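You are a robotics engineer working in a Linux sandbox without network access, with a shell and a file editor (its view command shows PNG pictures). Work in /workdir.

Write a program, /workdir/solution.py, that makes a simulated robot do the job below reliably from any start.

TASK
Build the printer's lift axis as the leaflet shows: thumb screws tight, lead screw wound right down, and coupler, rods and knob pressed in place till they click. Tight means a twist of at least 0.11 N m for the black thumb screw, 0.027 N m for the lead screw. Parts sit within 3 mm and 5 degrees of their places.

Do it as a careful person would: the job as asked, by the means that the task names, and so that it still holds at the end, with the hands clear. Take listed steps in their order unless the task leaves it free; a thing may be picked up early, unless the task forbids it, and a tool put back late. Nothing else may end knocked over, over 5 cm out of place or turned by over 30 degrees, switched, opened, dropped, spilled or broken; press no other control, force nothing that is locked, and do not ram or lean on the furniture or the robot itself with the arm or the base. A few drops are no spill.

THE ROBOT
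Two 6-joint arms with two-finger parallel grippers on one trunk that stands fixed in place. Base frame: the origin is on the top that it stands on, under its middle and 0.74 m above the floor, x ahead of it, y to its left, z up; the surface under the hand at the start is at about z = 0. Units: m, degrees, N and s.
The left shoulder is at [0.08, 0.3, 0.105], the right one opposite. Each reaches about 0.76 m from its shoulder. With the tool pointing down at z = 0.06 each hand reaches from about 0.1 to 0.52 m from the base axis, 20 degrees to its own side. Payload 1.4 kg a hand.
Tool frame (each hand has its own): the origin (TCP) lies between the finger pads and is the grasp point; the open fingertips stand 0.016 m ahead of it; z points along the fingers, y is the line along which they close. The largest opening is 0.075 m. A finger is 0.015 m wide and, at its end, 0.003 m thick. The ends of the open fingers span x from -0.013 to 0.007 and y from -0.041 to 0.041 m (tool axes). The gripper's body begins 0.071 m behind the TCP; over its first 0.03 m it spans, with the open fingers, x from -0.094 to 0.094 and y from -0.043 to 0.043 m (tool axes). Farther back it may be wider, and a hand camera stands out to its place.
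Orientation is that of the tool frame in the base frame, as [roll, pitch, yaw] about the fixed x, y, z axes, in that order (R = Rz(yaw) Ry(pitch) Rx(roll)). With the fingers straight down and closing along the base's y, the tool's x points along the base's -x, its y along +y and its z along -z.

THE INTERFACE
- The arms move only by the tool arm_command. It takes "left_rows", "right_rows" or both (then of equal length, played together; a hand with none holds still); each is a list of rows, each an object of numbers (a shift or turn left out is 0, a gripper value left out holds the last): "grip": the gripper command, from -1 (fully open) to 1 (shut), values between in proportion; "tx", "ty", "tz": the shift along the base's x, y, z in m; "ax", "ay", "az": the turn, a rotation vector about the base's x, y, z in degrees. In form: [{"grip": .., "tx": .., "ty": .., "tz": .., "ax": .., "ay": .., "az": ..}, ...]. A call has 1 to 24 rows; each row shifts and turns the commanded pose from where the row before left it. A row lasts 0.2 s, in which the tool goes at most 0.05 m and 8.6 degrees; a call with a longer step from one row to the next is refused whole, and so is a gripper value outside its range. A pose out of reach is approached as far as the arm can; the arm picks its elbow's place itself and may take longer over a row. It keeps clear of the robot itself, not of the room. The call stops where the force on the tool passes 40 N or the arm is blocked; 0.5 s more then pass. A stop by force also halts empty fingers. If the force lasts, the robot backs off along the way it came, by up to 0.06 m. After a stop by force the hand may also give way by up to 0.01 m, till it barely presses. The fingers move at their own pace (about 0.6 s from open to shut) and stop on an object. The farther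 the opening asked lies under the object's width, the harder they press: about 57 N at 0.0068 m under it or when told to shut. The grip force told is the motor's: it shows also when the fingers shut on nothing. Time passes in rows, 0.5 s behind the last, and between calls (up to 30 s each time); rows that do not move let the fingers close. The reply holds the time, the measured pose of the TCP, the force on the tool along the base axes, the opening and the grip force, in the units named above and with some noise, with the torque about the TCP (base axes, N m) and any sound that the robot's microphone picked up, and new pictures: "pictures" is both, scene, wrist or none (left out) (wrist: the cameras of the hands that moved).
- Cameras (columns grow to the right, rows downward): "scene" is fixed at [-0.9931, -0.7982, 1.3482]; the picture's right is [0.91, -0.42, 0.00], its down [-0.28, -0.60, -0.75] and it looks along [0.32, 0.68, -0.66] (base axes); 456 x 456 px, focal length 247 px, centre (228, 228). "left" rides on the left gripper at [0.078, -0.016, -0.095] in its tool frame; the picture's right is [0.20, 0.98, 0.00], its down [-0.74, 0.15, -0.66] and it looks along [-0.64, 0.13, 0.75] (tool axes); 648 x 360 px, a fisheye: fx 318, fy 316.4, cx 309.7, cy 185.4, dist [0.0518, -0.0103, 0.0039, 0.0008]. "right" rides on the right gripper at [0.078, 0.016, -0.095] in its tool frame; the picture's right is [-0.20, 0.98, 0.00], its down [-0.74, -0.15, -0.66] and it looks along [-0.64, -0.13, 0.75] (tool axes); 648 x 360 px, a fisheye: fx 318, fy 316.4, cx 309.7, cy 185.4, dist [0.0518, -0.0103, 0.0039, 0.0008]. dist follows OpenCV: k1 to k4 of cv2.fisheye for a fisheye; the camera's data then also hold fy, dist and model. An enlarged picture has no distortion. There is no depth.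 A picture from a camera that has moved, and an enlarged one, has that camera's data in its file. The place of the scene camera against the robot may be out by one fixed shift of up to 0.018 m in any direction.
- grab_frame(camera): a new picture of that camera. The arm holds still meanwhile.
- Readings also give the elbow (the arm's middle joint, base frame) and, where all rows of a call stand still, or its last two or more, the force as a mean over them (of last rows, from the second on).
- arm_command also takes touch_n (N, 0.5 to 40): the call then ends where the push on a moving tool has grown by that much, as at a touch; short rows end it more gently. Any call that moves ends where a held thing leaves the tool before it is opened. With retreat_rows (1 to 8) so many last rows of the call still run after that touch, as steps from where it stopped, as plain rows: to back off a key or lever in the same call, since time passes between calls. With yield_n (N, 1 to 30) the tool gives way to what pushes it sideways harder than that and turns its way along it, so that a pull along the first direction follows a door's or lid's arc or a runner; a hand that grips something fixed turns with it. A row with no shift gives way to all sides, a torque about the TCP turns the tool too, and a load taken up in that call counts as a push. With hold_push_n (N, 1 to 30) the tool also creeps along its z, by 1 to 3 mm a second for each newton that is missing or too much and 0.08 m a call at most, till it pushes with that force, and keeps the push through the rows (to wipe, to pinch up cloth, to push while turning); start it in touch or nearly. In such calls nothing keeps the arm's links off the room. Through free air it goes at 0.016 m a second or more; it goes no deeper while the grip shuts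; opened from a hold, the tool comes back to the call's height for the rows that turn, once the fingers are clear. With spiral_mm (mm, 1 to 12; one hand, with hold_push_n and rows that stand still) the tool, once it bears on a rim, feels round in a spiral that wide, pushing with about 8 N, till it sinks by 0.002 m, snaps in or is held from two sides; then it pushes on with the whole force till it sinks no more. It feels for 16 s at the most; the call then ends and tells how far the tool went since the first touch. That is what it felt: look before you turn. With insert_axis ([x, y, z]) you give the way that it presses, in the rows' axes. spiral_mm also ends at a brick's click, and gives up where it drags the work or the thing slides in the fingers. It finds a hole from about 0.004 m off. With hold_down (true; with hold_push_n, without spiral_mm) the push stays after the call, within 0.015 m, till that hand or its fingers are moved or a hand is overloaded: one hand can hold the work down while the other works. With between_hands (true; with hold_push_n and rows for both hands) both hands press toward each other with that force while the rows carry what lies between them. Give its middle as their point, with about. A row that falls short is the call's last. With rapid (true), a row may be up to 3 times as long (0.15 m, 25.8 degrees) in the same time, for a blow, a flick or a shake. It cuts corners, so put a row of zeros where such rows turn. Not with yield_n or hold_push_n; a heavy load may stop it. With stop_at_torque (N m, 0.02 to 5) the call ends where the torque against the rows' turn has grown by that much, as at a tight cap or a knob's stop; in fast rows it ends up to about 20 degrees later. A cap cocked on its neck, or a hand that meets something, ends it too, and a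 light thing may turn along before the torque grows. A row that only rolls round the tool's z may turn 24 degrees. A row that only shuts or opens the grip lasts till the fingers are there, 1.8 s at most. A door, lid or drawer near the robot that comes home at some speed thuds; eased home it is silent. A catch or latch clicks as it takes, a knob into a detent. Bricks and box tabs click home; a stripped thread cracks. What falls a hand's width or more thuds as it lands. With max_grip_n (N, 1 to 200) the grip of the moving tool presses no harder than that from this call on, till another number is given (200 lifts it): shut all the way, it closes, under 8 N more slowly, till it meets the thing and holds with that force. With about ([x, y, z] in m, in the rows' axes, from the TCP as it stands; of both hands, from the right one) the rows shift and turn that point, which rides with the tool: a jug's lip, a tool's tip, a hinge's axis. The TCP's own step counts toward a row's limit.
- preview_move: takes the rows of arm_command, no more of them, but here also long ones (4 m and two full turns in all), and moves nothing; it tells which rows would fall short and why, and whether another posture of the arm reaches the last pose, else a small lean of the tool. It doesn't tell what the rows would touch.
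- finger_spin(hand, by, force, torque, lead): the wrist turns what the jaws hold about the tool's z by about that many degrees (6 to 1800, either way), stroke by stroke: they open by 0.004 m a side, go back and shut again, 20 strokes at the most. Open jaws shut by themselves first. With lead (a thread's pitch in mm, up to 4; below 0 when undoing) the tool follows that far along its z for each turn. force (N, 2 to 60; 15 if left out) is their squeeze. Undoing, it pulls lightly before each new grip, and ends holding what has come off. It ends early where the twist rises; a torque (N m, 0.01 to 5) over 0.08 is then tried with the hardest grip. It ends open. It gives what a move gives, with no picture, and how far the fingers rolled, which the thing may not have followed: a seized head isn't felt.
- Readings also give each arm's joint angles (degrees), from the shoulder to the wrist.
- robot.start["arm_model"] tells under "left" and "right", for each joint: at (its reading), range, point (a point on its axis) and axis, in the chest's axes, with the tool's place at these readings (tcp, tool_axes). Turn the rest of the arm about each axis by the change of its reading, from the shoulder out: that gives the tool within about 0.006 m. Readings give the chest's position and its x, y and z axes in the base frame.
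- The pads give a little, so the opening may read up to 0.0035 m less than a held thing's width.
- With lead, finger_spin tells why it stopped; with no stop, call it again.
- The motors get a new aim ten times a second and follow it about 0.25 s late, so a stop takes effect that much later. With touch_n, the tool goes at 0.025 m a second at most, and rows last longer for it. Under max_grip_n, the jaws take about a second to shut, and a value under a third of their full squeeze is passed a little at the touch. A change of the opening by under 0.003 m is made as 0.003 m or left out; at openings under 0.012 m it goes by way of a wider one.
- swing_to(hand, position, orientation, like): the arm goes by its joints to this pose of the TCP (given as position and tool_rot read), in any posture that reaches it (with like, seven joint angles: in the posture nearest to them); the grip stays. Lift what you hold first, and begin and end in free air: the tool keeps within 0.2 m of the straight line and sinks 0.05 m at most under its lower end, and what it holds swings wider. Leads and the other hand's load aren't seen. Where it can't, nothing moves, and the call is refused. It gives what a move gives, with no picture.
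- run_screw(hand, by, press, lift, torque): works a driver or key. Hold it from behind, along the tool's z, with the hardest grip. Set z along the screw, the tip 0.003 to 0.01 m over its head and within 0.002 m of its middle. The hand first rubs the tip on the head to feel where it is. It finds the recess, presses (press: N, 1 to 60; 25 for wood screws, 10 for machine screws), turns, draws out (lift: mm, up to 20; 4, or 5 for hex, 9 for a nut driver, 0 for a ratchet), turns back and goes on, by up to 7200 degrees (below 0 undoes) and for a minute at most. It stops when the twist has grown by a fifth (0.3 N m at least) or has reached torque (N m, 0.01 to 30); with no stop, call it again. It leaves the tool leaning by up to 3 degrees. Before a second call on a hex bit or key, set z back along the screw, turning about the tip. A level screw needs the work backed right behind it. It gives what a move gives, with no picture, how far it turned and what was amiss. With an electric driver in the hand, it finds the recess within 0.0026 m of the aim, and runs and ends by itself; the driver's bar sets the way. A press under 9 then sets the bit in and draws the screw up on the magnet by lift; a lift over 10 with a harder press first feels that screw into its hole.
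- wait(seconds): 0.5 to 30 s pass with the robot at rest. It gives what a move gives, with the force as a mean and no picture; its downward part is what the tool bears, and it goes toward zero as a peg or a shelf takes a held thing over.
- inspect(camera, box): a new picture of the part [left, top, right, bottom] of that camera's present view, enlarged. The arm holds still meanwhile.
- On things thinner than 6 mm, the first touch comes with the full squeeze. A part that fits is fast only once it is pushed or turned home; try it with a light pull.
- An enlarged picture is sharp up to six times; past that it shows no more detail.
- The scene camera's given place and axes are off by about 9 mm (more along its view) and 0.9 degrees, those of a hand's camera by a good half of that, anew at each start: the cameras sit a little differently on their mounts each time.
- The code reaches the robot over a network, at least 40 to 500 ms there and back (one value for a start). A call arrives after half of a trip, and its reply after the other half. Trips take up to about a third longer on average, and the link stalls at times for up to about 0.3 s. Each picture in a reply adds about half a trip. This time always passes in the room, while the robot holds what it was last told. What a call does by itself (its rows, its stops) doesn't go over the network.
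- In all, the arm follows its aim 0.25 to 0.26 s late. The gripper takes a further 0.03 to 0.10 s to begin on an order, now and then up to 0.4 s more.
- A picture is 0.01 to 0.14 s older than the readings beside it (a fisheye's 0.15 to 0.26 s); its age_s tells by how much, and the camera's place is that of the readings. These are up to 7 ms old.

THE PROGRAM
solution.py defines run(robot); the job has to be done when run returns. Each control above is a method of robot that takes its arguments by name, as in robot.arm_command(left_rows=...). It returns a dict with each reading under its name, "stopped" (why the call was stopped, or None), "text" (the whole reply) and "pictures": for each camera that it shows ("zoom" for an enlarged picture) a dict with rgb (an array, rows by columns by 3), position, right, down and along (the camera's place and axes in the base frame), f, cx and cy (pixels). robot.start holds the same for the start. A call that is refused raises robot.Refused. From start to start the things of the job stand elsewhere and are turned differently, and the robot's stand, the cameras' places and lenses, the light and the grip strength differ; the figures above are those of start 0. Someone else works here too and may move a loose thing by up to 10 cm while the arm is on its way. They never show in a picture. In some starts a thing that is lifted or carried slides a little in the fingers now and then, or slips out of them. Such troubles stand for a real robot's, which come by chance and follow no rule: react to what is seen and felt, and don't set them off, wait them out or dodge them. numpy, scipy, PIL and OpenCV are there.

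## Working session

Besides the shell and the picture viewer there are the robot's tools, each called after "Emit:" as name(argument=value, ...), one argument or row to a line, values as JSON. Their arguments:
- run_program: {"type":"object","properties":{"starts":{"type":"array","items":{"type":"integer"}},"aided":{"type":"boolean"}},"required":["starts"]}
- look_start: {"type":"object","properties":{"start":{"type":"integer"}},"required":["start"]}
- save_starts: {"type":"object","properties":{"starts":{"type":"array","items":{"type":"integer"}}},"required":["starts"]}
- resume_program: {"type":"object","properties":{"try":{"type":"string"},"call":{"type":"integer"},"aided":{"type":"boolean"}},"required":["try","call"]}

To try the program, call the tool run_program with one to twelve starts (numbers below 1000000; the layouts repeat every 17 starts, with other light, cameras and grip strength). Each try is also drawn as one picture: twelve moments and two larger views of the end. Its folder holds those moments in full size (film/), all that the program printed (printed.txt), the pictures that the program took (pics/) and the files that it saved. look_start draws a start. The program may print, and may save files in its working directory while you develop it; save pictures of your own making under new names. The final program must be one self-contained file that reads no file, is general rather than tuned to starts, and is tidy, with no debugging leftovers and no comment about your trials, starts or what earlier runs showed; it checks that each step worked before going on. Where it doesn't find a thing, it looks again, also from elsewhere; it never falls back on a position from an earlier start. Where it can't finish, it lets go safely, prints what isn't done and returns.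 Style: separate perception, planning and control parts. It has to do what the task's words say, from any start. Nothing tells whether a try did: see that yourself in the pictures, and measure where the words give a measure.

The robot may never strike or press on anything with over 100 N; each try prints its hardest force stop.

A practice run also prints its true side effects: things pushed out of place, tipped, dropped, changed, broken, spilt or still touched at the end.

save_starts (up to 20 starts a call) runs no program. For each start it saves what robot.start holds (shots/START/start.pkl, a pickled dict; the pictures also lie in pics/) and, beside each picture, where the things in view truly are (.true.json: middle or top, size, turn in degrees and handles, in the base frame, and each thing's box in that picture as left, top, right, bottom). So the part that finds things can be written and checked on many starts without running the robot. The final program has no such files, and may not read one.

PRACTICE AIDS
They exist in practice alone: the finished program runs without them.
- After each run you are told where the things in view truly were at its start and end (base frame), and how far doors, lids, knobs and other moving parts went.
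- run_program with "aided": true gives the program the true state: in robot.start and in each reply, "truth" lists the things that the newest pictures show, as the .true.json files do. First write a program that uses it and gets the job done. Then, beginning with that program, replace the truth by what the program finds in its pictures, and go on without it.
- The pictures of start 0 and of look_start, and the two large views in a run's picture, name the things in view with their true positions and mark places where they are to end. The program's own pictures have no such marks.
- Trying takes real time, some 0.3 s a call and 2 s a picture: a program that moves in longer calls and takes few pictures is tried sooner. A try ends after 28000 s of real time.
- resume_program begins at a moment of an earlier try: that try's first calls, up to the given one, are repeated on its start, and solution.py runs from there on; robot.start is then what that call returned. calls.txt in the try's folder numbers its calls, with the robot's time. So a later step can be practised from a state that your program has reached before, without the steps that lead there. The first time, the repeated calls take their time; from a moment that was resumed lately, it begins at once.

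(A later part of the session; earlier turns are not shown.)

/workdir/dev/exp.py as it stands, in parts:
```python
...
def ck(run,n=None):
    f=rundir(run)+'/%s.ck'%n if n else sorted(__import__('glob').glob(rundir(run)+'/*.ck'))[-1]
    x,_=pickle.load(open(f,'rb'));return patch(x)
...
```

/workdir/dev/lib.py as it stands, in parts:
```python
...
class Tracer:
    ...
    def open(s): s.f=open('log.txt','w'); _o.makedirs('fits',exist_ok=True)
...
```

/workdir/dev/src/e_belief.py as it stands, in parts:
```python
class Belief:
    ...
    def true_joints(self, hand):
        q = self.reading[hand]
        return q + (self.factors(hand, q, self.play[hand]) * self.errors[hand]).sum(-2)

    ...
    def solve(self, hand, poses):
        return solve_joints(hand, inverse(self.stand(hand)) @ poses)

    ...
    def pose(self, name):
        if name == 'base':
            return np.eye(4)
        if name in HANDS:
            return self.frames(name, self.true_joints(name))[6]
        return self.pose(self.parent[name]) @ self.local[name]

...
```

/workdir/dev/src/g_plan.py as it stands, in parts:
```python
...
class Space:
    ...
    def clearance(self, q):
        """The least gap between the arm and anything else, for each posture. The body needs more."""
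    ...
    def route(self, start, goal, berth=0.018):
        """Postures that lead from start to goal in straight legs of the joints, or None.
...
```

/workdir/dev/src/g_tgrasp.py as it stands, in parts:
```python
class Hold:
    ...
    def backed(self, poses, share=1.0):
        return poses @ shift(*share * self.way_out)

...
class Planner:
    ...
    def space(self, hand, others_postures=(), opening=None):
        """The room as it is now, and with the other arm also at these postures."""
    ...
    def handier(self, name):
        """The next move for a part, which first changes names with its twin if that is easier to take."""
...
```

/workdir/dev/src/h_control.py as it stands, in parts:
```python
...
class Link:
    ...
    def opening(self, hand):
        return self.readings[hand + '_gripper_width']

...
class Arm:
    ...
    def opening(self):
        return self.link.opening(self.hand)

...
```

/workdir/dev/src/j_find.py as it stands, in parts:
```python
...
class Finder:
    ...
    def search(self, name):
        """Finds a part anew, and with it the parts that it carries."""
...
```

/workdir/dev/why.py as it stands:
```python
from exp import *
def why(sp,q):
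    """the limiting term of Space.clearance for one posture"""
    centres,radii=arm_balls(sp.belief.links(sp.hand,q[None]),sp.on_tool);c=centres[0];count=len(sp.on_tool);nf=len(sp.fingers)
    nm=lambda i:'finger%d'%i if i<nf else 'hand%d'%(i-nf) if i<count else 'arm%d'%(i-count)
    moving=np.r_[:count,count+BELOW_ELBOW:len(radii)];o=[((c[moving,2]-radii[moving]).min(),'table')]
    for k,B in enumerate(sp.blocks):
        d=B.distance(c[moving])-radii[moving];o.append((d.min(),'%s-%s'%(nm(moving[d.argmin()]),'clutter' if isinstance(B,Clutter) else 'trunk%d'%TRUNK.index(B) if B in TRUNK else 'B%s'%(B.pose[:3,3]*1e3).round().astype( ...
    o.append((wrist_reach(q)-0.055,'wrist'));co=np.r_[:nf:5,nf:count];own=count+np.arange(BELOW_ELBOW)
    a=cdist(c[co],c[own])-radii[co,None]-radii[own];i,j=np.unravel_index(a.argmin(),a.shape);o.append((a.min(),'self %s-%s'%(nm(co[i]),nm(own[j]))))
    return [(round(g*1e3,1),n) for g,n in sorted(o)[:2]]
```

```bash
cd /workdir/dev; cat > hl.py <<'E'
import sys,re,glob,ast
for r in sys.argv[1:]:
  for f in sorted(glob.glob('/workdir/runs/%s*/log.txt'%r)):
    if '_start' in r and not f.split('/')[-2]==r: continue
    print('==',f.split('/')[-2]);n=0
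    for l in open(f):
        t=l.split(']')[0]+']'
        m=re.search(r'held name=(.*) merits=\[(.*?)\] changes=(.*)',l)
        if m:
            me=[float(v) for v in m.group(2).split()];ch=ast.literal_eval(m.group(3));i=max(range(len(me)),key=lambda i:me[i])
            print(t,' held',m.group(1),me[0],'->',me[i],ch[i])
        elif 'FAKE' in l: print(t,l.split('SLIDE')[1].strip())
        elif 'MISHAP' in l: print(t,'!!',l.split('MISHAP')[1].split("['")[0].strip()[:150], (l.split("['")[1][-45:].strip() if "['" in l else ''))
        elif 'enter name' in l and 'attempt=0' not in l and ('attempt=1 push=0' in l or 'attempt=5 push=0' in l): print(t,l.split('enter')[1].strip()[:60])
        elif 'heard' in l and 'snap' not in l: print(t,l.strip()[-80:])
        elif 'END' in l or 'CRASH' in l: print(l.strip()[:150])
E
python3 hl.py 046_start1 046_start9 046_start6 046_start11 | cut -c1-170
```

```text
== 046_start1
[140 258]  held motor 0.8 -> 0.8 [1, 0, -2, 0, -2, 0]
[319 550] !! Setback the screw 1 has stopped short of the strap tighten']
[411 775] !! NoWay the left arm finds no free way tighten', '__enter__', 'approach', 'travel']
[415 801] !! NoWay the left arm finds no free way tighten', '__enter__', 'approach', 'travel']
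[552 1105] !! NoWay the left arm finds no free way tighten', '__enter__', 'approach', 'travel']
[591 1172] !! NoWay the left arm finds no free way tch', 'take', 'grasp', 'approach', 'travel']
[593 1185] !! NoWay the left arm finds no free way tch', 'take', 'grasp', 'approach', 'travel']
[595 1209] !! NoWay the left arm finds no free way tch', 'take', 'grasp', 'approach', 'travel']
[597 1231] !! NoWay the left arm finds no free way tch', 'take', 'grasp', 'approach', 'travel']
[599 1254] !! NoWay the left arm finds no free way tch', 'take', 'grasp', 'approach', 'travel']
[601 1275] !! NoWay the left arm finds no free way tch', 'take', 'grasp', 'approach', 'travel']
[603 1298] !! NoWay the left arm finds no free way tch', 'take', 'grasp', 'approach', 'travel']
[605 1320] !! NoWay the left arm finds no free way tch', 'take', 'grasp', 'approach', 'travel']
[622 1367]  held coupler 0.85 -> 0.85 [-1, 0, 0, 0, 2, 0]
[633 1386] !! NoWay the left arm finds no free way tch', 'take', 'grasp', 'approach', 'travel']
[635 1404] !! NoWay the left arm finds no free way tch', 'take', 'grasp', 'approach', 'travel']
[661 1450]  held coupler 0.91 -> 0.91 [-1, 0, -1, 0, 2, 0]
[784 1658] !! NoWay the left arm finds no free way tch', 'take', 'grasp', 'approach', 'travel']
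[802 1697]  held sleeve 1 0.88 -> 0.88 [1, 0, 0, 0, 0, 0]
[818 1725] !! NoWay the left arm finds no free way tch', 'take', 'grasp', 'approach', 'travel']
[820 1746] !! NoWay the left arm finds no free way tch', 'take', 'grasp', 'approach', 'travel']
[822 1768] !! NoWay the left arm finds no free way tch', 'take', 'grasp', 'approach', 'travel']
[824 1792] !! NoWay the left arm finds no free way tch', 'take', 'grasp', 'approach', 'travel']
[846 1837]  held sleeve 2 0.82 -> 0.82 [0, 0, 0, 0, 0, 0]
[1145 2333] END foot [0.178, 0.1] -87 | top block [0, 0, -1]/0 | knob [0, 0, 0]/0
== 046_start9
[187 309] !! Missing the screw 1 is not where it was fit', 'fetch', 'take', 'grasp']
[211 356] !! Setback the screw 1 has moved fit', 'fetch', 'take', 'grasp']
[229 388]  held screw 1 0.0 -> 0.0 [0, 0, 0, 0, 0, 0]
[266 435]  held screw 1 0.9 -> 0.9 [-1, 0, 0, 0, 0, 0]
[268 442] !! Setback the screw 1 does not go in fit', 'put', 'lower', 'enter']
[276 455]  held screw 1 0.87 -> 0.87 [0, 0, 0, 0, 1, 0]
[302 485]  held screw 1 0.89 -> 0.89 [-3, 0, 0, 0, 3, 0]
[323 505]  held screw 1 0.89 -> 0.89 [0, 0, 0, 0, -1, 0]
[329 516] name=screw 1 attempt=1 push=0.0 past=0.1154 F=[-0.5 -0.6  0.
[696 1239]  held coupler 0.81 -> 0.81 [-1, 0, 1, 0, 3, 0]
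[737 1293]  held coupler 0.81 -> 0.81 [0, 0, 0, 0, 0, 0]
[744 1306] name=coupler attempt=1 push=0.0 past=5.9358 F=[-1.4  0.9  0.
[1161 1933]  held top block 0.52 -> 0.63 [-1, 0, 0, -1, 0, 0]
[1225 2026] END foot [0.356, -0.237] 177 | top block [0, 0, -1]/0 | knob [1, 0, 0]/0
== 046_start6
[610 1058]  held coupler 0.77 -> 0.77 [-2, 0, -2, 1, 3, 0]
[622 1066]  held coupler 0.81 -> 0.81 [0, 0, 0, 0, 0, 0]
[625 1074] name=coupler attempt=1 push=0.0 past=0.3315 F=[ 0.7 -2.4  4.
[1142 1819] END foot [0.185, -0.09] -54 | top block [-1, 1, -1]/0 | knob [0, 1, 0]/0
== 046_start11
[125 214] motor to find [-0.   0.  -3.6 -0.   1.1 -0. ]
[125 214] !! BadGrasp the motor cannot reach its place in this grasp fit', 'put', '__init__']
[133 227]  held motor 0.86 -> 0.86 [0, 0, -2, 0, 1, 0]
[149 247] motor to find [-5.2  0.  -2.3  0.   5.7 -0. ]
[158 255]  held motor 0.46 -> 0.8 [-5, 0, -2, 0, 6, 0]
[159 262] !! Setback the motor has slid in the fingers fit', 'put', 'lower', 'enter', 'look']
[166 280]  held motor 0.9 -> 0.9 [0, 0, 0, 0, 0, 0]
[168 286] !! Setback the motor does not go in fit', 'put', 'lower', 'enter']
[175 295]  held motor 0.88 -> 0.88 [0, 0, 0, 0, 0, 0]
[195 325] motor to find [ 2.3 -0.  -3.1 -0.  -4.3  0. ]
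[195 325] !! BadGrasp the motor cannot reach its place in this grasp fit', 'put', '__init__']
[202 334]  held motor 0.65 -> 0.86 [2, 0, -3, 0, -4, 0]
[225 363] motor to find [-0.9  0.  -4.6  0.   3.6  0. ]
[225 363] !! BadGrasp the motor cannot reach its place in this grasp fit', 'put', '__init__']
[233 376]  held motor 0.72 -> 0.85 [0, 0, -4, 0, 4, 0]
[251 397] motor to find [ 1.8  0.  -3.5 -0.   2.   0. ]
[251 397] !! BadGrasp the motor cannot reach its place in this grasp fit', 'put', '__init__']
[258 408]  held motor 0.75 -> 0.83 [2, 0, -4, 0, 2, 0]
[272 427] motor to find [ 1.7  0.  -3.1  0.  -2.2  0. ]
[272 427] !! BadGrasp the motor cannot reach its place in this grasp fit', 'put', '__init__']
[279 437]  held motor 0.83 -> 0.83 [1, 0, -2, 0, -2, 0]
[306 469] motor to find [-0.3 -0.  -5.5  0.  -3.3  0. ]
[306 469] !! BadGrasp the motor cannot reach its place in this grasp fit', 'put', '__init__']
[313 481]  held motor 0.27 -> 0.84 [-1, 0, -5, 0, -3, 0]
[331 504] motor to find [-1.3 -0.  -5.2 -0.   1.7  0. ]
[331 504] !! BadGrasp the motor cannot reach its place in this grasp fit', 'put', '__init__']
[339 517]  held motor 0.23 -> 0.83 [-1, 0, -5, 0, 2, 0]
[356 538] motor to find [ 3.4  0.  -2.2  0.  -2.1  0. ]
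[356 538] !! BadGrasp the motor cannot reach its place in this grasp fit', 'put', '__init__']
[365 557]  held motor 0.83 -> 0.83 [3, 0, -1, 0, -2, 0]
[382 578] motor to find [-3.3  0.  -3.1  0.   5.5  0. ]
[395 600]  held motor 0.47 -> 0.84 [-4, 0, -2, 0, 5, 0]
[413 629] strap to find [-3.2 -0.  -3.6 -0.   1.8 -0. ]
[426 643]  held strap 0.1 -> 0.87 [-3, 0, -4, 0, 2, 0]
[456 688] screw 1 to find [-2.1 -0.  -4.5  0.  -1.2  0. ]
[468 700]  held screw 1 0.78 -> 0.82 [-3, 0, -3, 0, 0, 0]
[488 728] screw 2 to find [-2.3 -0.  -3.9 -0.   2.6  0. ]
[500 743]  held screw 2 0.84 -> 0.84 [-2, 0, -3, 0, 3, 0]
[810 1363] coupler to find [-1.4  0.  -3.9  0.   3.3  0. ]
[815 1371]  held coupler 0.12 -> 0.76 [1, 0, -3, 0, 4, 0]
[835 1403] coupler to find [-1.6  0.  -3.2  0.   1.3 -0. ]
[847 1418]  held coupler 0.48 -> 0.82 [-1, 0, -5, 0, 1, 0]
[897 1493] rod 1 to find [ 5.4 -0.  -1.8 -0.  -2.  -0. ]
[906 1500]  held rod 1 0.6 -> 0.6 [4, 0, -1, 0, -2, 0]
[941 1546] rod 2 to find [ 7.5  0.  -2.1  0.  -4.6  0. ]
[950 1552]  held rod 2 0.52 -> 0.55 [7, 0, -3, 0, -4, 0]
[951 1557] !! Setback the rod 2 has slid in the fingers fit', 'put', 'lower', 'enter', 'look']
[965 1572]  held rod 2 0.65 -> 0.65 [0, 0, 1, 0, 0, 0]
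[980 1586]  held rod 2 0.62 -> 0.62 [0, 0, 0, 0, 0, 0]
[987 1598] name=rod 2 attempt=1 push=0.0 past=5.5095 F=[0.4 0.3 0.1]
[1010 1634] sleeve 1 to find [-2.9  0.  -2.2  0.   2.3 -0. ]
[1021 1645]  held sleeve 1 0.66 -> 0.73 [-3, 0, -3, -1, 3, 0]
[1032 1653]  held sleeve 1 0.76 -> 0.76 [0, 0, 0, 0, 0, 0]
[1035 1660] name=sleeve 1 attempt=1 push=0.0 past=2.5593 F=[ 0.4 -0.8  2
[1058 1699] sleeve 2 to find [ 0.7 -0.  -4.8  0.  -3.2 -0. ]
[1070 1715]  held sleeve 2 0.21 -> 0.76 [0, 0, -4, 0, -3, 1]
[1096 1753] carriage to find [-3.1 -0.  -2.4 -0.   3.  -0. ]
[1096 1753] !! BadGrasp the carriage cannot reach its place in this grasp fit', 'put', '__init__']
[1103 1762]  held carriage 0.54 -> 0.76 [-3, 0, -2, 0, 3, 0]
[1117 1780] carriage to find [ 0.8  0.  -4.8 -0.   3.7  0. ]
[1117 1780] !! BadGrasp the carriage cannot reach its place in this grasp fit', 'put', '__init__']
[1124 1788]  held carriage 0.66 -> 0.8 [0, 0, -4, -1, 4, 0]
[1138 1806] carriage to find [ 2.8 -0.  -4.2 -0.  -1.7  0. ]
[1151 1818]  held carriage 0.88 -> 0.88 [2, 0, -3, 0, -2, 0]
[1176 1854] bushing 1 to find [ 1.4 -0.  -2.5 -0.  -4.9  0. ]
[1186 1864]  held bushing 1 0.92 -> 0.92 [1, 0, -2, 0, -4, 0]
[1209 1892] bushing 2 to find [-0.2  0.  -2.3  0.  -1.8 -0. ]
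[1267 1956] lead screw to find [ 2.7 -0.  -3.7 -0.  -2.8 -0. ]
[1278 1963]  held lead screw 0.58 -> 0.58 [2, 0, 0, 0, -2, 0]
[1407 2227] !! Setback the lead screw does not come tight wind_down', 'till_slipping']
[1443 2284] top block to find [-2.6 -0.  -6.1 -0.   3.5 -0. ]
[1443 2284] !! BadGrasp the top block cannot reach its place in this grasp fit', 'put', '__init__']
[1454 2313]  held top block 0.18 -> 0.68 [-4, 0, -5, 0, 4, 0]
[1472 2334] top block to find [-1.3 -0.  -4.7  0.  -1.2 -0. ]
[1485 2346]  held top block 0.43 -> 0.62 [-2, 0, -4, 0, 0, 0]
[1509 2383] knob to find [-1.8  0.  -4.5  0.   4.2 -0. ]
[1509 2383] !! BadGrasp the knob cannot reach its place in this grasp fit', 'put', '__init__']
[1518 2397]  held knob 0.53 -> 0.81 [-1, 0, -4, 0, 5, 0]
[1538 2420] knob to find [-1.6 -0.  -2.8 -0.   3.  -0. ]
[1538 2420] !! BadGrasp the knob cannot reach its place in this grasp fit', 'put', '__init__']
[1547 2434]  held knob 0.84 -> 0.84 [-2, 0, -1, 0, 3, 0]
[1562 2452] knob to find [ 1.4  0.  -2.   0.  -5.8 -0. ]
[1572 2463]  held knob 0.88 -> 0.88 [0, 0, -1, 0, -4, 0]
[1573 2466] !! Setback the knob has slid in the fingers fit', 'put', 'lower', 'enter', 'look']
[1582 2481]  held knob 0.82 -> 0.82 [0, 0, 0, 0, -1, 0]
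[1601 2503] knob to find [-1.4  0.  -5.5 -0.  -5.  -0. ]
[1610 2515]  held knob 0.02 -> 0.82 [-4, 0, -4, 0, -4, 0]
[1611 2518] !! Setback the knob has slid in the fingers fit', 'put', 'lower', 'enter', 'look']
[1623 2529]  held knob 0.87 -> 0.87 [1, 0, 0, 0, 0, 0]
[1646 2565] END foot [0.261, -0.092] 84 | top block [0, 0, -1]/0 | knob [0, 0, 0]/0
```

```bash
cd /workdir/dev; W=170 ./lg 046_start1 'STEP fit the coupler' | head -24; ls ../runs/046_start1/*.ck | tr '\n' ' ' | sed 's#../runs/046_start1/##g'; W=200 ./lg 046_start11 '^\[158 ' | head -12 | cut -c1-200;  W=200 ./lg 046_start9 '^\[211 ' | head -24 | cut -c1-200
```

```text
[589 1153] STEP fit the coupler cpu 100 rss 507 foot [0.178, 0.1] -88 | screw 1 [0, 0, 0]/0 | screw 2 [0, 0, 0]/0
[589 1153] move name=coupler hand=left cost=6.5467 tilt=50.0 pinch=[0.0015 0.     0.0163] relay=False
[591 1172] MISHAP NoWay the left arm finds no free way ['fit', 'fetch', 'take', 'grasp', 'approach', 'travel']
[593 1185] move name=coupler hand=left cost=6.6675 tilt=55.0 pinch=[-0.0016  0.      0.0161] relay=False
[593 1185] MISHAP NoWay the left arm finds no free way ['fit', 'fetch', 'take', 'grasp', 'approach', 'travel']
[595 1209] move name=coupler hand=left cost=7.3191 tilt=60.0 pinch=[0.0017 0.     0.016 ] relay=False
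[595 1209] MISHAP NoWay the left arm finds no free way ['fit', 'fetch', 'take', 'grasp', 'approach', 'travel']
[597 1231] move name=coupler hand=left cost=8.1105 tilt=70.0 pinch=[-0.0019  0.      0.0157] relay=False
[597 1231] MISHAP NoWay the left arm finds no free way ['fit', 'fetch', 'take', 'grasp', 'approach', 'travel']
[599 1254] move name=coupler hand=left cost=8.8667 tilt=70.0 pinch=[0.0019 0.     0.0187] relay=False
[599 1254] MISHAP NoWay the left arm finds no free way ['fit', 'fetch', 'take', 'grasp', 'approach', 'travel']
[601 1275] move name=coupler hand=left cost=8.5126 tilt=90.0 pinch=[0.    0.    0.015] relay=[0.319, 0.186, 0.01]
[601 1275] MISHAP NoWay the left arm finds no free way ['fit', 'fetch', 'take', 'grasp', 'approach', 'travel']
[603 1298] move name=coupler hand=left cost=9.161 tilt=90.0 pinch=[0.    0.    0.015] relay=[0.218, -0.12, 0.01]
[603 1298] MISHAP NoWay the left arm finds no free way ['fit', 'fetch', 'take', 'grasp', 'approach', 'travel']
[605 1320] move name=coupler hand=left cost=9.5338 tilt=80.0 pinch=[0.    0.    0.015] relay=[0.205, -0.132, 0.01]
[605 1320] MISHAP NoWay the left arm finds no free way ['fit', 'fetch', 'take', 'grasp', 'approach', 'travel']
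[607 1342] move name=coupler hand=right cost=9.7478 tilt=120.0 pinch=[-0.0017  0.      0.014 ] relay=[0.205, -0.132, 0.01]
[617 1360] gripped name=coupler w=0.0179 miss=[-0.2  0.7  0.6]
[622 1367] held name=coupler merits=[0.85 0.81 0.81 0.81] changes=[[-1, 0, 0, 0, 2, 0], [-2, 0, -2, 0, 4, 0], [-2, 0, -1, 0, 4, 0], [-2, 0, -1, 0, 4, 1]]
[630 1378] lowered name=coupler height=0.7631 floor=0.0 F=[-0.5 -1.2  3.8] lat=[-0.4  0.3]
[632 1381] move name=coupler hand=left cost=6.167 tilt=50.0 pinch=[0.0015 0.     0.0163] relay=False
[633 1386] MISHAP NoWay the left arm finds no free way ['fit', 'fetch', 'take', 'grasp', 'approach', 'travel']
[635 1404] move name=coupler hand=left cost=6.7831 tilt=60.0 pinch=[0.0017 0.     0.016 ] relay=False
0000.ck 0120.ck 0149.ck 0187.ck 0223.ck 0279.ck 0408.ck 0549.ck 0589.ck 0698.ck 0739.ck 0782.ck 0816.ck 0856.ck 0881.ck 0911.ck 0939.ck 0973.ck 1064.ck 1102.ck awk: warning: escape sequence `\[' treated as plain `['
awk: cmd. line:1: (FILENAME=/workdir/runs/046_start11/log.txt FNR=1) fatal: invalid regexp: unbalanced [: /^[158 /
awk: warning: escape sequence `\[' treated as plain `['
awk: cmd. line:1: (FILENAME=/workdir/runs/046_start9/log.txt FNR=1) fatal: invalid regexp: unbalanced [: /^[211 /
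```

```bash
cd /workdir/dev; cat > t1.py <<'E'
from why import *
x=ck('046_start1','0589');b=x.belief;P=x.planner
q=b.true_joints('left');sp=P.space('left');print(q.round(),b.pose('left')[:3,3],b.true_joints('right').round(),x.link.opening('left'))
print(sp.clearance(q),why(sp,q))
m=P.handier('coupler');T=m.hold.backed(b.pose('coupler')@m.spin@m.grasp);g=b.solve('left',T);print(g.round(),sp.clearance(g),why(sp,g))
for name,goal in (('goal',g),('park',PARKED),('raised',RAISED)):
    t=time.time();r=sp.route(q,goal,0.0045);print(name,None if r is None else r.round(),time.time()-t)
r=sp.route(g,PARKED,0.0045);print(None if r is None else r.round())
for d in (1,2,4,8): print(d,[round(float(sp.clearance(q+d*np.eye(6)[k]*s)[0])*1e3,1) for k in range(6) for s in (1,-1)])
E
python3 t1.py; W=200 ./lg 046_start11 '^.158 ' | head -10 | cut -c1-200;  W=200 ./lg 046_start9 '^.211 ' | head -24 | cut -c1-200
```

```text
[-142.    1.  117.   80.  -22.  -40.] [-0.0288  0.1725  0.0853] [ 84.  32.  65.  83.  -1. -87.] 0.075
[0.03] [(np.float64(38.2), 'finger65-trunk0'), (np.float64(51.8), 'table')]
[  6. -16. 137.  64.  41.  98.] [0.03] [(np.float64(33.9), 'hand30-B[247, 381, 9]'), (np.float64(36.0), 'table')]
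goal None 3.1800968647003174
park None 3.4007327556610107
raised None 2.603656053543091
[[ 42. -26. 100.  78.   0.   0.]]
1 [30.0, 30.0, 30.0, 30.0, 30.0, 30.0, 30.0, 30.0, 30.0, 30.0, 30.0, 30.0]
2 [30.0, 30.0, 30.0, 30.0, 30.0, 30.0, 30.0, 30.0, 30.0, 30.0, 30.0, 30.0]
4 [23.7, 30.0, 30.0, 30.0, 29.6, 30.0, 30.0, 30.0, 30.0, 30.0, 30.0, 30.0]
8 [11.9, 30.0, 29.4, 30.0, 17.0, 30.0, 30.0, 30.0, 30.0, 27.9, 30.0, 30.0]
[158 255] held name=motor merits=[0.46 0.79 0.8  0.79 0.79 0.77 0.8 ] changes=[[-2, 0, 0, 0, 1, 0], [-5, 0, -2, 0, 6, 0], [-5, 0, -2, 0, 6, 0], [-5, 0, -2, 0, 6, 0], [-5, 0, -2, 0, 6, 0], [-5, 0, -2, 
[159 262] MISHAP Setback the motor has slid in the fingers ['fit', 'put', 'lower', 'enter', 'look']
[166 280] held name=motor merits=[0.9  0.86 0.86 0.86] changes=[[0, 0, 0, 0, 0, 0], [0, 0, 0, 0, 0, 0], [0, 0, 0, 0, 0, 0], [0, 0, 0, 0, 0, 0]]
[168 286] MISHAP Setback the motor does not go in ['fit', 'put', 'lower', 'enter']
[175 295] held name=motor merits=[0.88 0.85 0.85 0.85] changes=[[0, 0, 0, 0, 0, 0], [0, 0, 0, 0, 0, 0], [0, 0, 0, 0, 0, 0], [0, 0, 0, 0, 0, 0]]
[179 302] lowered name=motor height=-0.2708 floor=0.0 F=[0.8 0.3 2.6] lat=[ 0.2 -0.1]
[181 304] move name=motor hand=right cost=0.8999 tilt=10.0 pinch=[0.   0.   0.03] relay=False
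[194 323] gripped name=motor w=0.0418 miss=[-0.8 -0.7 -0.4]
[195 325] FAKE SLIDE motor to find [ 2.3 -0.  -3.1 -0.  -4.3  0. ]
[195 325] MISHAP BadGrasp the motor cannot reach its place in this grasp ['fit', 'put', '__init__']
[211 356] hunt name=screw 1 merit=0.8782 change=[ 0.3 -2.6 11.5 -6.6 -0.2  0.1]
[211 356] MISHAP Setback the screw 1 has moved ['fit', 'fetch', 'take', 'grasp']
[213 359] move name=screw 1 hand=right cost=9.1091 tilt=120.0 pinch=[-0.003   0.      0.0252] relay=[0.262, -0.003, 0.002]
[215 364] fit#80 right screw 1 sup 0.48 n 166 surprise 0.7 BAD [ 0.   0.   0.7  0.4 -0.  -0. ]
[216 364] hunt name=screw 1 merit=0.8898 change=[-0.2 -0.1 10.8 -0.4  0.   0. ]
[223 372] gripped name=screw 1 w=0.0153 miss=[-0.1 -0.1  0.2]
[229 388] held name=screw 1 merits=[ 0.   -0.04 -0.04 -0.04] changes=[[0, 0, 0, 0, 0, 0], [0, 0, 0, 0, 0, 0], [1, 0, 1, 0, 0, 0], [0, 0, 2, 0, -1, 0]]
[235 396] lowered name=screw 1 height=-1.3421 floor=0.0 F=[ 0.  -1.4  2.5] lat=[ 0.3 -0.1]
[237 398] move name=screw 1 hand=left cost=4.2961 tilt=44.0 pinch=[-0.0014  0.      0.0284] relay=False
[242 409] fit#84 left screw 1 sup 0.26 n 142 surprise 0.7 BAD [-0.5  1.5 -1.4 -0.   0.   0. ]
[243 409] hunt name=screw 1 merit=0.8999 change=[ 2.   1.7  7.7 -0.9 -0.   0.3]
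[253 420] gripped name=screw 1 w=0.0155 miss=[ 1.3 -1.2  0.7]
[266 435] held name=screw 1 merits=[0.9  0.86 0.63 0.64 0.86 0.86 0.86] changes=[[-1, 0, 0, 0, 0, 0], [-1, 0, 0, 0, 0, 0], [3, 1, -1, 0, 0, 1], [3, 1, -1, 0, 0, 0], [-1, 0, 0, 0, -1, -1], [-1, 0, 0, -
[268 442] MISHAP Setback the screw 1 does not go in ['fit', 'put', 'lower', 'enter']
[276 455] held name=screw 1 merits=[0.87 0.83 0.83 0.83] changes=[[0, 0, 0, 0, 1, 0], [1, 0, 0, 0, 2, 0], [2, 0, -1, 0, 1, 0], [2, 0, 0, 0, 1, 0]]
[280 462] lowered name=screw 1 height=0.5909 floor=0.0 F=[0.  0.5 2.7] lat=[-0.1 -0.6]
[282 464] move name=screw 1 hand=left cost=4.409 tilt=50.0 pinch=[-0.0015  0.      0.0283] relay=False
[290 472] gripped name=screw 1 w=0.0155 miss=[ 0.5 -0.1  0.5]
[302 485] held name=screw 1 merits=[0.89 0.7  0.7  0.7  0.86 0.87 0.85] changes=[[-3, 0, 0, 0, 3, 0], [0, 0, 0, 0, 0, -1], [0, 0, 0, 0, 0, 0], [0, 1, 0, 0, 0, -1], [-3, 0, 0, 0, 4, 1], [-4, 0, 0, 0, 4
[313 501] SETTLE [[0.7, -0.1, -0.6], [-0.8, -0.5, -2.1], [0.0, 1.4, -1.3], [1.0, -2.3, 1.5], [-0.1, 1.0, -1.4], [-0.2, 0.6, -1.1], [0.3, 0.8, -0.6], [-1.0, 0.1, 0.4], [0.1, -1.3, 1.2], [0.9, -0.5, 0.5
[314 503] enter name=screw 1 attempt=0 push=0.0 past=-0.1794 F=[-0.2  1.3  1.4]
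[323 505] held name=screw 1 merits=[0.89 0.85 0.85 0.85 0.85 0.86 0.86] changes=[[0, 0, 0, 0, -1, 0], [0, 0, 0, 0, -1, 1], [0, 0, 0, 0, -1, 0], [0, 0, 0, 0, -1, 0], [0, 0, 0, 0, -2, 1], [0, 0, 0, 0, -
[329 516] enter name=screw 1 attempt=1 push=0.0 past=0.1154 F=[-0.5 -0.6  0.8]
[330 520] enter name=screw 1 attempt=1 push=4.0 past=-0.2816 F=[0.1 0.2 5.5]
```

```bash
cd /workdir/dev; grep -c NoWay ../runs/04[2-6]*/log.txt | grep -v ":0"; W=150 ./lg 046_start1 'STEP run screw 1' | head -16 | cut -c1-150; W=150 ./lg 046_start11 'STEP wind' | grep -v "^.*reply" | head -42 | cut -c1-130 | sed 's/name=lead screw//'
```

```text
../runs/042_start6/log.txt:15
../runs/046_start1/log.txt:18
[279 463] STEP run screw 1 in cpu 46 rss 507 foot [0.179, 0.1] -87 | screw 1 [0, 1, 5]/0 | screw 2 [0, 0, 5]/0
[293 490]   reply arm_command {'stop_at_torque': 0.15} stopped in row 15 (left hand): the torque grew by the amount asked; the commanded pose is now t
[293 494] stroke name=screw 1 height=4.7714 turned=235.0175 twist=0.01 F=[-1.  -0.5  0. ] miss=[ 1.6 -0.6 -0.3]
[301 512]   reply arm_command {'stop_at_torque': 0.15} stopped in row 15 (left hand): the torque grew by the amount asked; the commanded pose is now t
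[301 516] stroke name=screw 1 height=4.2502 turned=234.5297 twist=0.05 F=[-0.9 -0.2  0.6] miss=[ 0.9 -0.8  0.5]
[313 536]   reply arm_command {'stop_at_torque': 0.15} stopped in row 15 (left hand): the torque grew by the amount asked; the commanded pose is now t
[313 540] stroke name=screw 1 height=3.7243 turned=235.0665 twist=0.02 F=[-0.4  0.7 -0.1] miss=[ 1.2 -0.4  0.4]
[319 550] check name=screw 1 seen=True off=[ 0.0975 -0.4498  3.501 ] angle=0.2331
[319 550] MISHAP Setback the screw 1 has stopped short of the strap ['tighten']
[338 592] stroke name=screw 1 height=3.5435 turned=229.742 twist=-0.01 F=[1.7 2.1 2.3] miss=[-2.   1.3  1. ]
[346 613] stroke name=screw 1 height=3.0337 turned=229.404 twist=0.03 F=[1.1 2.7 0.2] miss=[-1.3  0.5  0.7]
[357 637] stroke name=screw 1 height=2.1621 turned=229.2854 twist=-0.02 F=[0.2 0.9 0. ] miss=[-2.2  0.2 -0.5]
[365 660] stroke name=screw 1 height=1.652 turned=229.5419 twist=0.03 F=[0.  1.6 1.2] miss=[-2.8  0.4  0.1]
[375 685] stroke name=screw 1 height=1.142 turned=229.508 twist=0.06 F=[0.5 2.7 1. ] miss=[-3.6  1.5  0.5]
[386 710] stroke name=screw 1 height=0.9868 turned=229.7852 twist=0.04 F=[0.3 0.6 0.4] miss=[-2.5  0.6 -1.7]
[396 735] stroke name=screw 1 height=0.4775 turned=229.1922 twist=0.08 F=[-0.1  2.3  2. ] miss=[-3.3  0.9  0.9]
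[1291 1980] STEP wind the lead screw down cpu 162 rss 500 foot [0.261, -0.092] 84 | bushing 2 [-1, 0, 0]/0 | lead screw [-1, 0, 32
[1302 1998] stroke  height=28.0844 turned=139.3103 twist=0.01 F=[-0.3 -1.4 -0.1] miss=[-0.6 -0.8 -4.5]
[1309 2014] stroke  height=24.9808 turned=139.7365 twist=0.0 F=[-0.1 -0.7 -0.5] miss=[ 0.9 -1.1 -3.4]
[1318 2029] stroke  height=21.976 turned=139.9028 twist=0.02 F=[-1.2 -0.7  1. ] miss=[-0.  -1.  -2.1]
[1324 2044] stroke  height=18.8596 turned=140.4145 twist=0.05 F=[-0.8 -0.5 -0.2] miss=[ 0.6 -0.3 -4.6]
[1332 2061] stroke  height=15.7468 turned=140.335 twist=0.05 F=[-1.1 -1.1 -0.4] miss=[ 0.4 -1.  -3.6]
[1341 2076] stroke  height=12.6905 turned=139.9745 twist=-0.01 F=[-0.4 -1.   0.2] miss=[ 0.2 -0.7 -3.8]
[1346 2090] stroke  height=9.5707 turned=140.4391 twist=-0.01 F=[ 0.  -0.6  0.9] miss=[ 0.6 -0.7 -3.3]
[1351 2104] stroke  height=6.4508 turned=140.5805 twist=0.04 F=[-0.8 -0.6 -0.7] miss=[ 0.4 -0.3 -4.1]
[1360 2120] stroke  height=3.2953 turned=140.3766 twist=0.04 F=[-1.  -0.8 -0.1] miss=[ 0.  -0.6 -3.6]
[1365 2134] stroke  height=0.1773 turned=140.3823 twist=0.03 F=[-0.4 -0.7 -0.4] miss=[ 0.1 -0.6 -3.1]
[1371 2148] stroke  height=-1.0 turned=140.128 twist=0.06 F=[-1.4  0.1  0.7] miss=[ 0.5 -0.4 -0.6]
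[1379 2163] stroke  height=-1.0387 turned=139.8736 twist=0.04 F=[-1.  -1.1 -0.2] miss=[ 0.3 -0.4  0.5]
[1385 2178] stroke  height=-1.0387 turned=139.8739 twist=0.06 F=[-0.8 -0.3  0.7] miss=[ 1.  -0.5  0.9]
[1390 2191] stroke  height=-1.0387 turned=139.725 twist=0.05 F=[-0.8  0.  -0.1] miss=[-0.  -0.5 -0.1]
[1398 2206] stroke  height=-1.0542 turned=139.9503 twist=0.07 F=[-1.6 -1.   0.3] miss=[-0.  -0.9  0.3]
[1403 2220] stroke  height=-1.0542 turned=139.8658 twist=0.04 F=[-1.8  0.1  0.2] miss=[-0.1 -0.5 -0.1]
[1407 2227] MISHAP Setback the lead screw does not come tight ['wind_down', 'till_slipping']
[1420 2245] stroke  height=-1.1405 turned=149.8247 twist=0.14 F=[-0.1 -1.5  0.2] miss=[ 0.1 -0.1 -0.1]
[1426 2260] stroke  height=-1.1405 turned=149.3823 twist=0.13 F=[ 0.  -1.7 -0.3] miss=[-0.  -0.4 -0.2]
[1432 2267] thread rise=1.2 level=0.026 below=0.0646 above=0.002
[1432 2267] STEP fit the top block cpu 166 rss 500 foot [0.261, -0.092] 84 | bushing 2 [-1, 0, 0]/0 | lead screw [0, 0, 0]/0
[1432 2267] move name=top block hand=right cost=3.3341 tilt=20.0 pinch=[-0.022   0.      0.0095] relay=False
[1442 2282] gripped name=top block w=0.0334 miss=[-0.1 -0.4  0.7]
[1443 2284] FAKE SLIDE top block to find [-2.6 -0.  -6.1 -0.   3.5 -0. ]
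[1443 2284] MISHAP BadGrasp the top block cannot reach its place in this grasp ['fit', 'put', '__init__']
[1453 2313] fit#534 right top block sup 0.23 n 141 surprise 2.5 BAD [ 0.3  0.3 -0.4 -0.1 -2.4 -0. ]
[1454 2313] held name=top block merits=[0.18 0.67 0.68 0.64] changes=[[0, 0, 0, 0, 0, 0], [-4, 0, -5, 0, 4, 0], [-4, 0, -5, 0, 4, 
[1461 2322] lowered name=top block height=6.5583 floor=5.0 F=[-0.2 -1.   0.5] lat=[0.2 0.5]
[1463 2325] move name=top block hand=right cost=2.1063 tilt=20.0 pinch=[0.    0.    0.011] relay=False
[1471 2333] gripped name=top block w=0.0334 miss=[0.3 0.5 0.3]
[1472 2334] FAKE SLIDE top block to find [-1.3 -0.  -4.7  0.  -1.2 -0. ]
[1480 2346] fit#543 right lead screw sup 0.41 n 18 surprise 1.4 BAD [-0.  -0.5 -0.   0.1 -0.   0. ]
[1482 2346] fit#545 right top block sup 0.44 n 150 surprise 2.6 BAD [-0.3  0.2 -1.1 -0.2  3.4  0.1]
[1485 2346] held name=top block merits=[0.43 0.57 0.57 0.57 0.61 0.6  0.62] changes=[[0, 0, -2, 0, 0, 0], [0, 0, -5, 0, -1, 0], [0
[1488 2353] enter name=top block attempt=0 push=0.0 past=5.9948 F=[1.  2.  1.1]
[1491 2357] enter name=top block attempt=0 push=0.0 past=4.81 F=[1.6 0.9 1.1]
[1493 2360] lowered name=top block height=1.8898 floor=0.0 F=[-0.8  1.4  3.1] lat=[-0.1 -0.1]
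[1497 2363] check name=top block seen=True off=[-0.7307 -0.2304  0.7689] angle=0.9228
[1497 2363] STEP fit the knob cpu 176 rss 500 foot [0.261, -0.092] 84 | lead screw [0, 0, 0]/0 | top block [0, 0, -1]/0
[1497 2363] move name=knob hand=right cost=1.9677 tilt=20.0 pinch=[0.    0.    0.011] relay=False
[1508 2381] gripped name=knob w=0.0247 miss=[-0.2 -0.4  0.3]
```

```bash
cd /workdir/runs; for d in 04[2-6]*; do [ -f $d/log.txt ] && grep -B8 "thread rise" $d/log.txt | grep "stroke\|thread rise" | tail -2 | sed 's/.*height=\([-0-9.]*\).*/\1/; s/.*rise=\([-0-9.]*\).*/\1/' | tr '\n' ' ' | awk -v d=$d 'NF==2{print d, $1+$2}'; done | tr '\n' ';'; echo; for d in 044_start2 044_start4 044_start5 044_start10 046_start1 046_start9 046_start6 046_start11 046_start12; do echo -n "$d: "; grep "stroke name=screw\|STEP tighten\|STEP fit the coupler" $d/log.txt | grep -B4 STEP | sed 's/.*STEP.*/|/; s/.*height=\([-0-9]*\.[0-9]\).*turned=\([-0-9]*\).*twist=\([-0-9.]*\).*/\1:\2:\3/' | grep -v "^--" | tr '\n' ' '; echo; done
```

```text
042_start7 -2;044_start10 0.7;044_start2 0.5;044_start4 0.4;044_start5 -0.2;046_start1 0.1335;046_start11 0.0595;046_start6 0.5;046_start9 0.5;
044_start2: 1.8:239:0.01 1.2:239:0.03 1.3:239:0.03 0.8:232:-0.01 | 0.7:238:0.13 0.7:21:0.02 0.6:21:0.02 0.9:4:-0.04 | 0.5:1:-0.11 0.5:1:-0.06 0.8:2:-0.11 | 
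044_start4: 1.1:229:0.04 0.6:229:0.0 0.1:228:0.07 0.0:14:-0.02 | 1.2:229:0.09 1.0:117:0.02 1.0:3:-0.08 0.9:6:0.03 | 0.0:1:-0.09 0.0:0:-0.01 -0.0:1:-0.14 | 
044_start5: 0.6:239:-0.05 0.1:239:0.03 -0.1:239:0.01 -0.6:233:0.01 | 0.9:218:0.07 0.4:217:-0.02 0.4:2:-0.03 0.3:7:-0.02 | 0.3:1:-0.06 0.3:3:-0.09 -0.0:2:-0.05 | 
044_start10: 1.3:228:0.05 0.8:229:0.05 0.3:229:0.04 -0.0:205:0.02 | 1.8:199:0.01 1.7:68:0.03 1.6:39:-0.03 1.5:27:0.0 | 0.0:3:-0.1 0.0:2:-0.1 0.0:2:-0.06 | 
046_start1: 1.1:229:0.06 0.9:229:0.04 0.4:229:0.08 0.3:64:-0.02 | 1.2:219:0.08 0.7:211:-0.03 0.7:6:0.03 0.8:5:0.07 | 0.3:2:-0.07 0.3:0:0.01 0.1:1:-0.07 | 
046_start9: 1.5:229:0.01 1.1:229:-0.01 0.6:228:0.04 0.5:76:-0.03 | 0.9:209:0.09 0.7:94:0.01 0.7:4:-0.01 0.7:6:-0.04 | 0.5:2:-0.15 0.5:1:-0.12 0.4:2:-0.07 | 
046_start6: 1.3:239:0.06 0.8:239:-0.01 0.2:239:0.05 -0.2:230:-0.02 | 0.1:228:0.07 0.0:58:-0.08 -0.2:95:-0.05 -0.2:7:-0.04 | -0.0:1:-0.03 -0.0:2:0.0 0.0:1:-0.1 | 
046_start11: 1.4:229:0.03 0.9:229:-0.02 0.4:229:0.03 0.2:96:-0.04 | 0.7:189:0.02 0.5:95:-0.03 0.5:23:-0.04 0.4:10:-0.02 | -0.0:1:-0.02 -0.0:1:-0.09 0.2:1:-0.01 | 
046_start12: 1.3:229:-0.03 1.3:229:-0.01 0.8:229:0.03 0.6:77:-0.07 | 1.0:228:0.01 0.7:138:0.0 0.7:3:-0.01 1.1:9:-0.03 | 0.4:1:-0.13 0.4:10:-0.1 0.7:2:-0.08 | 
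```

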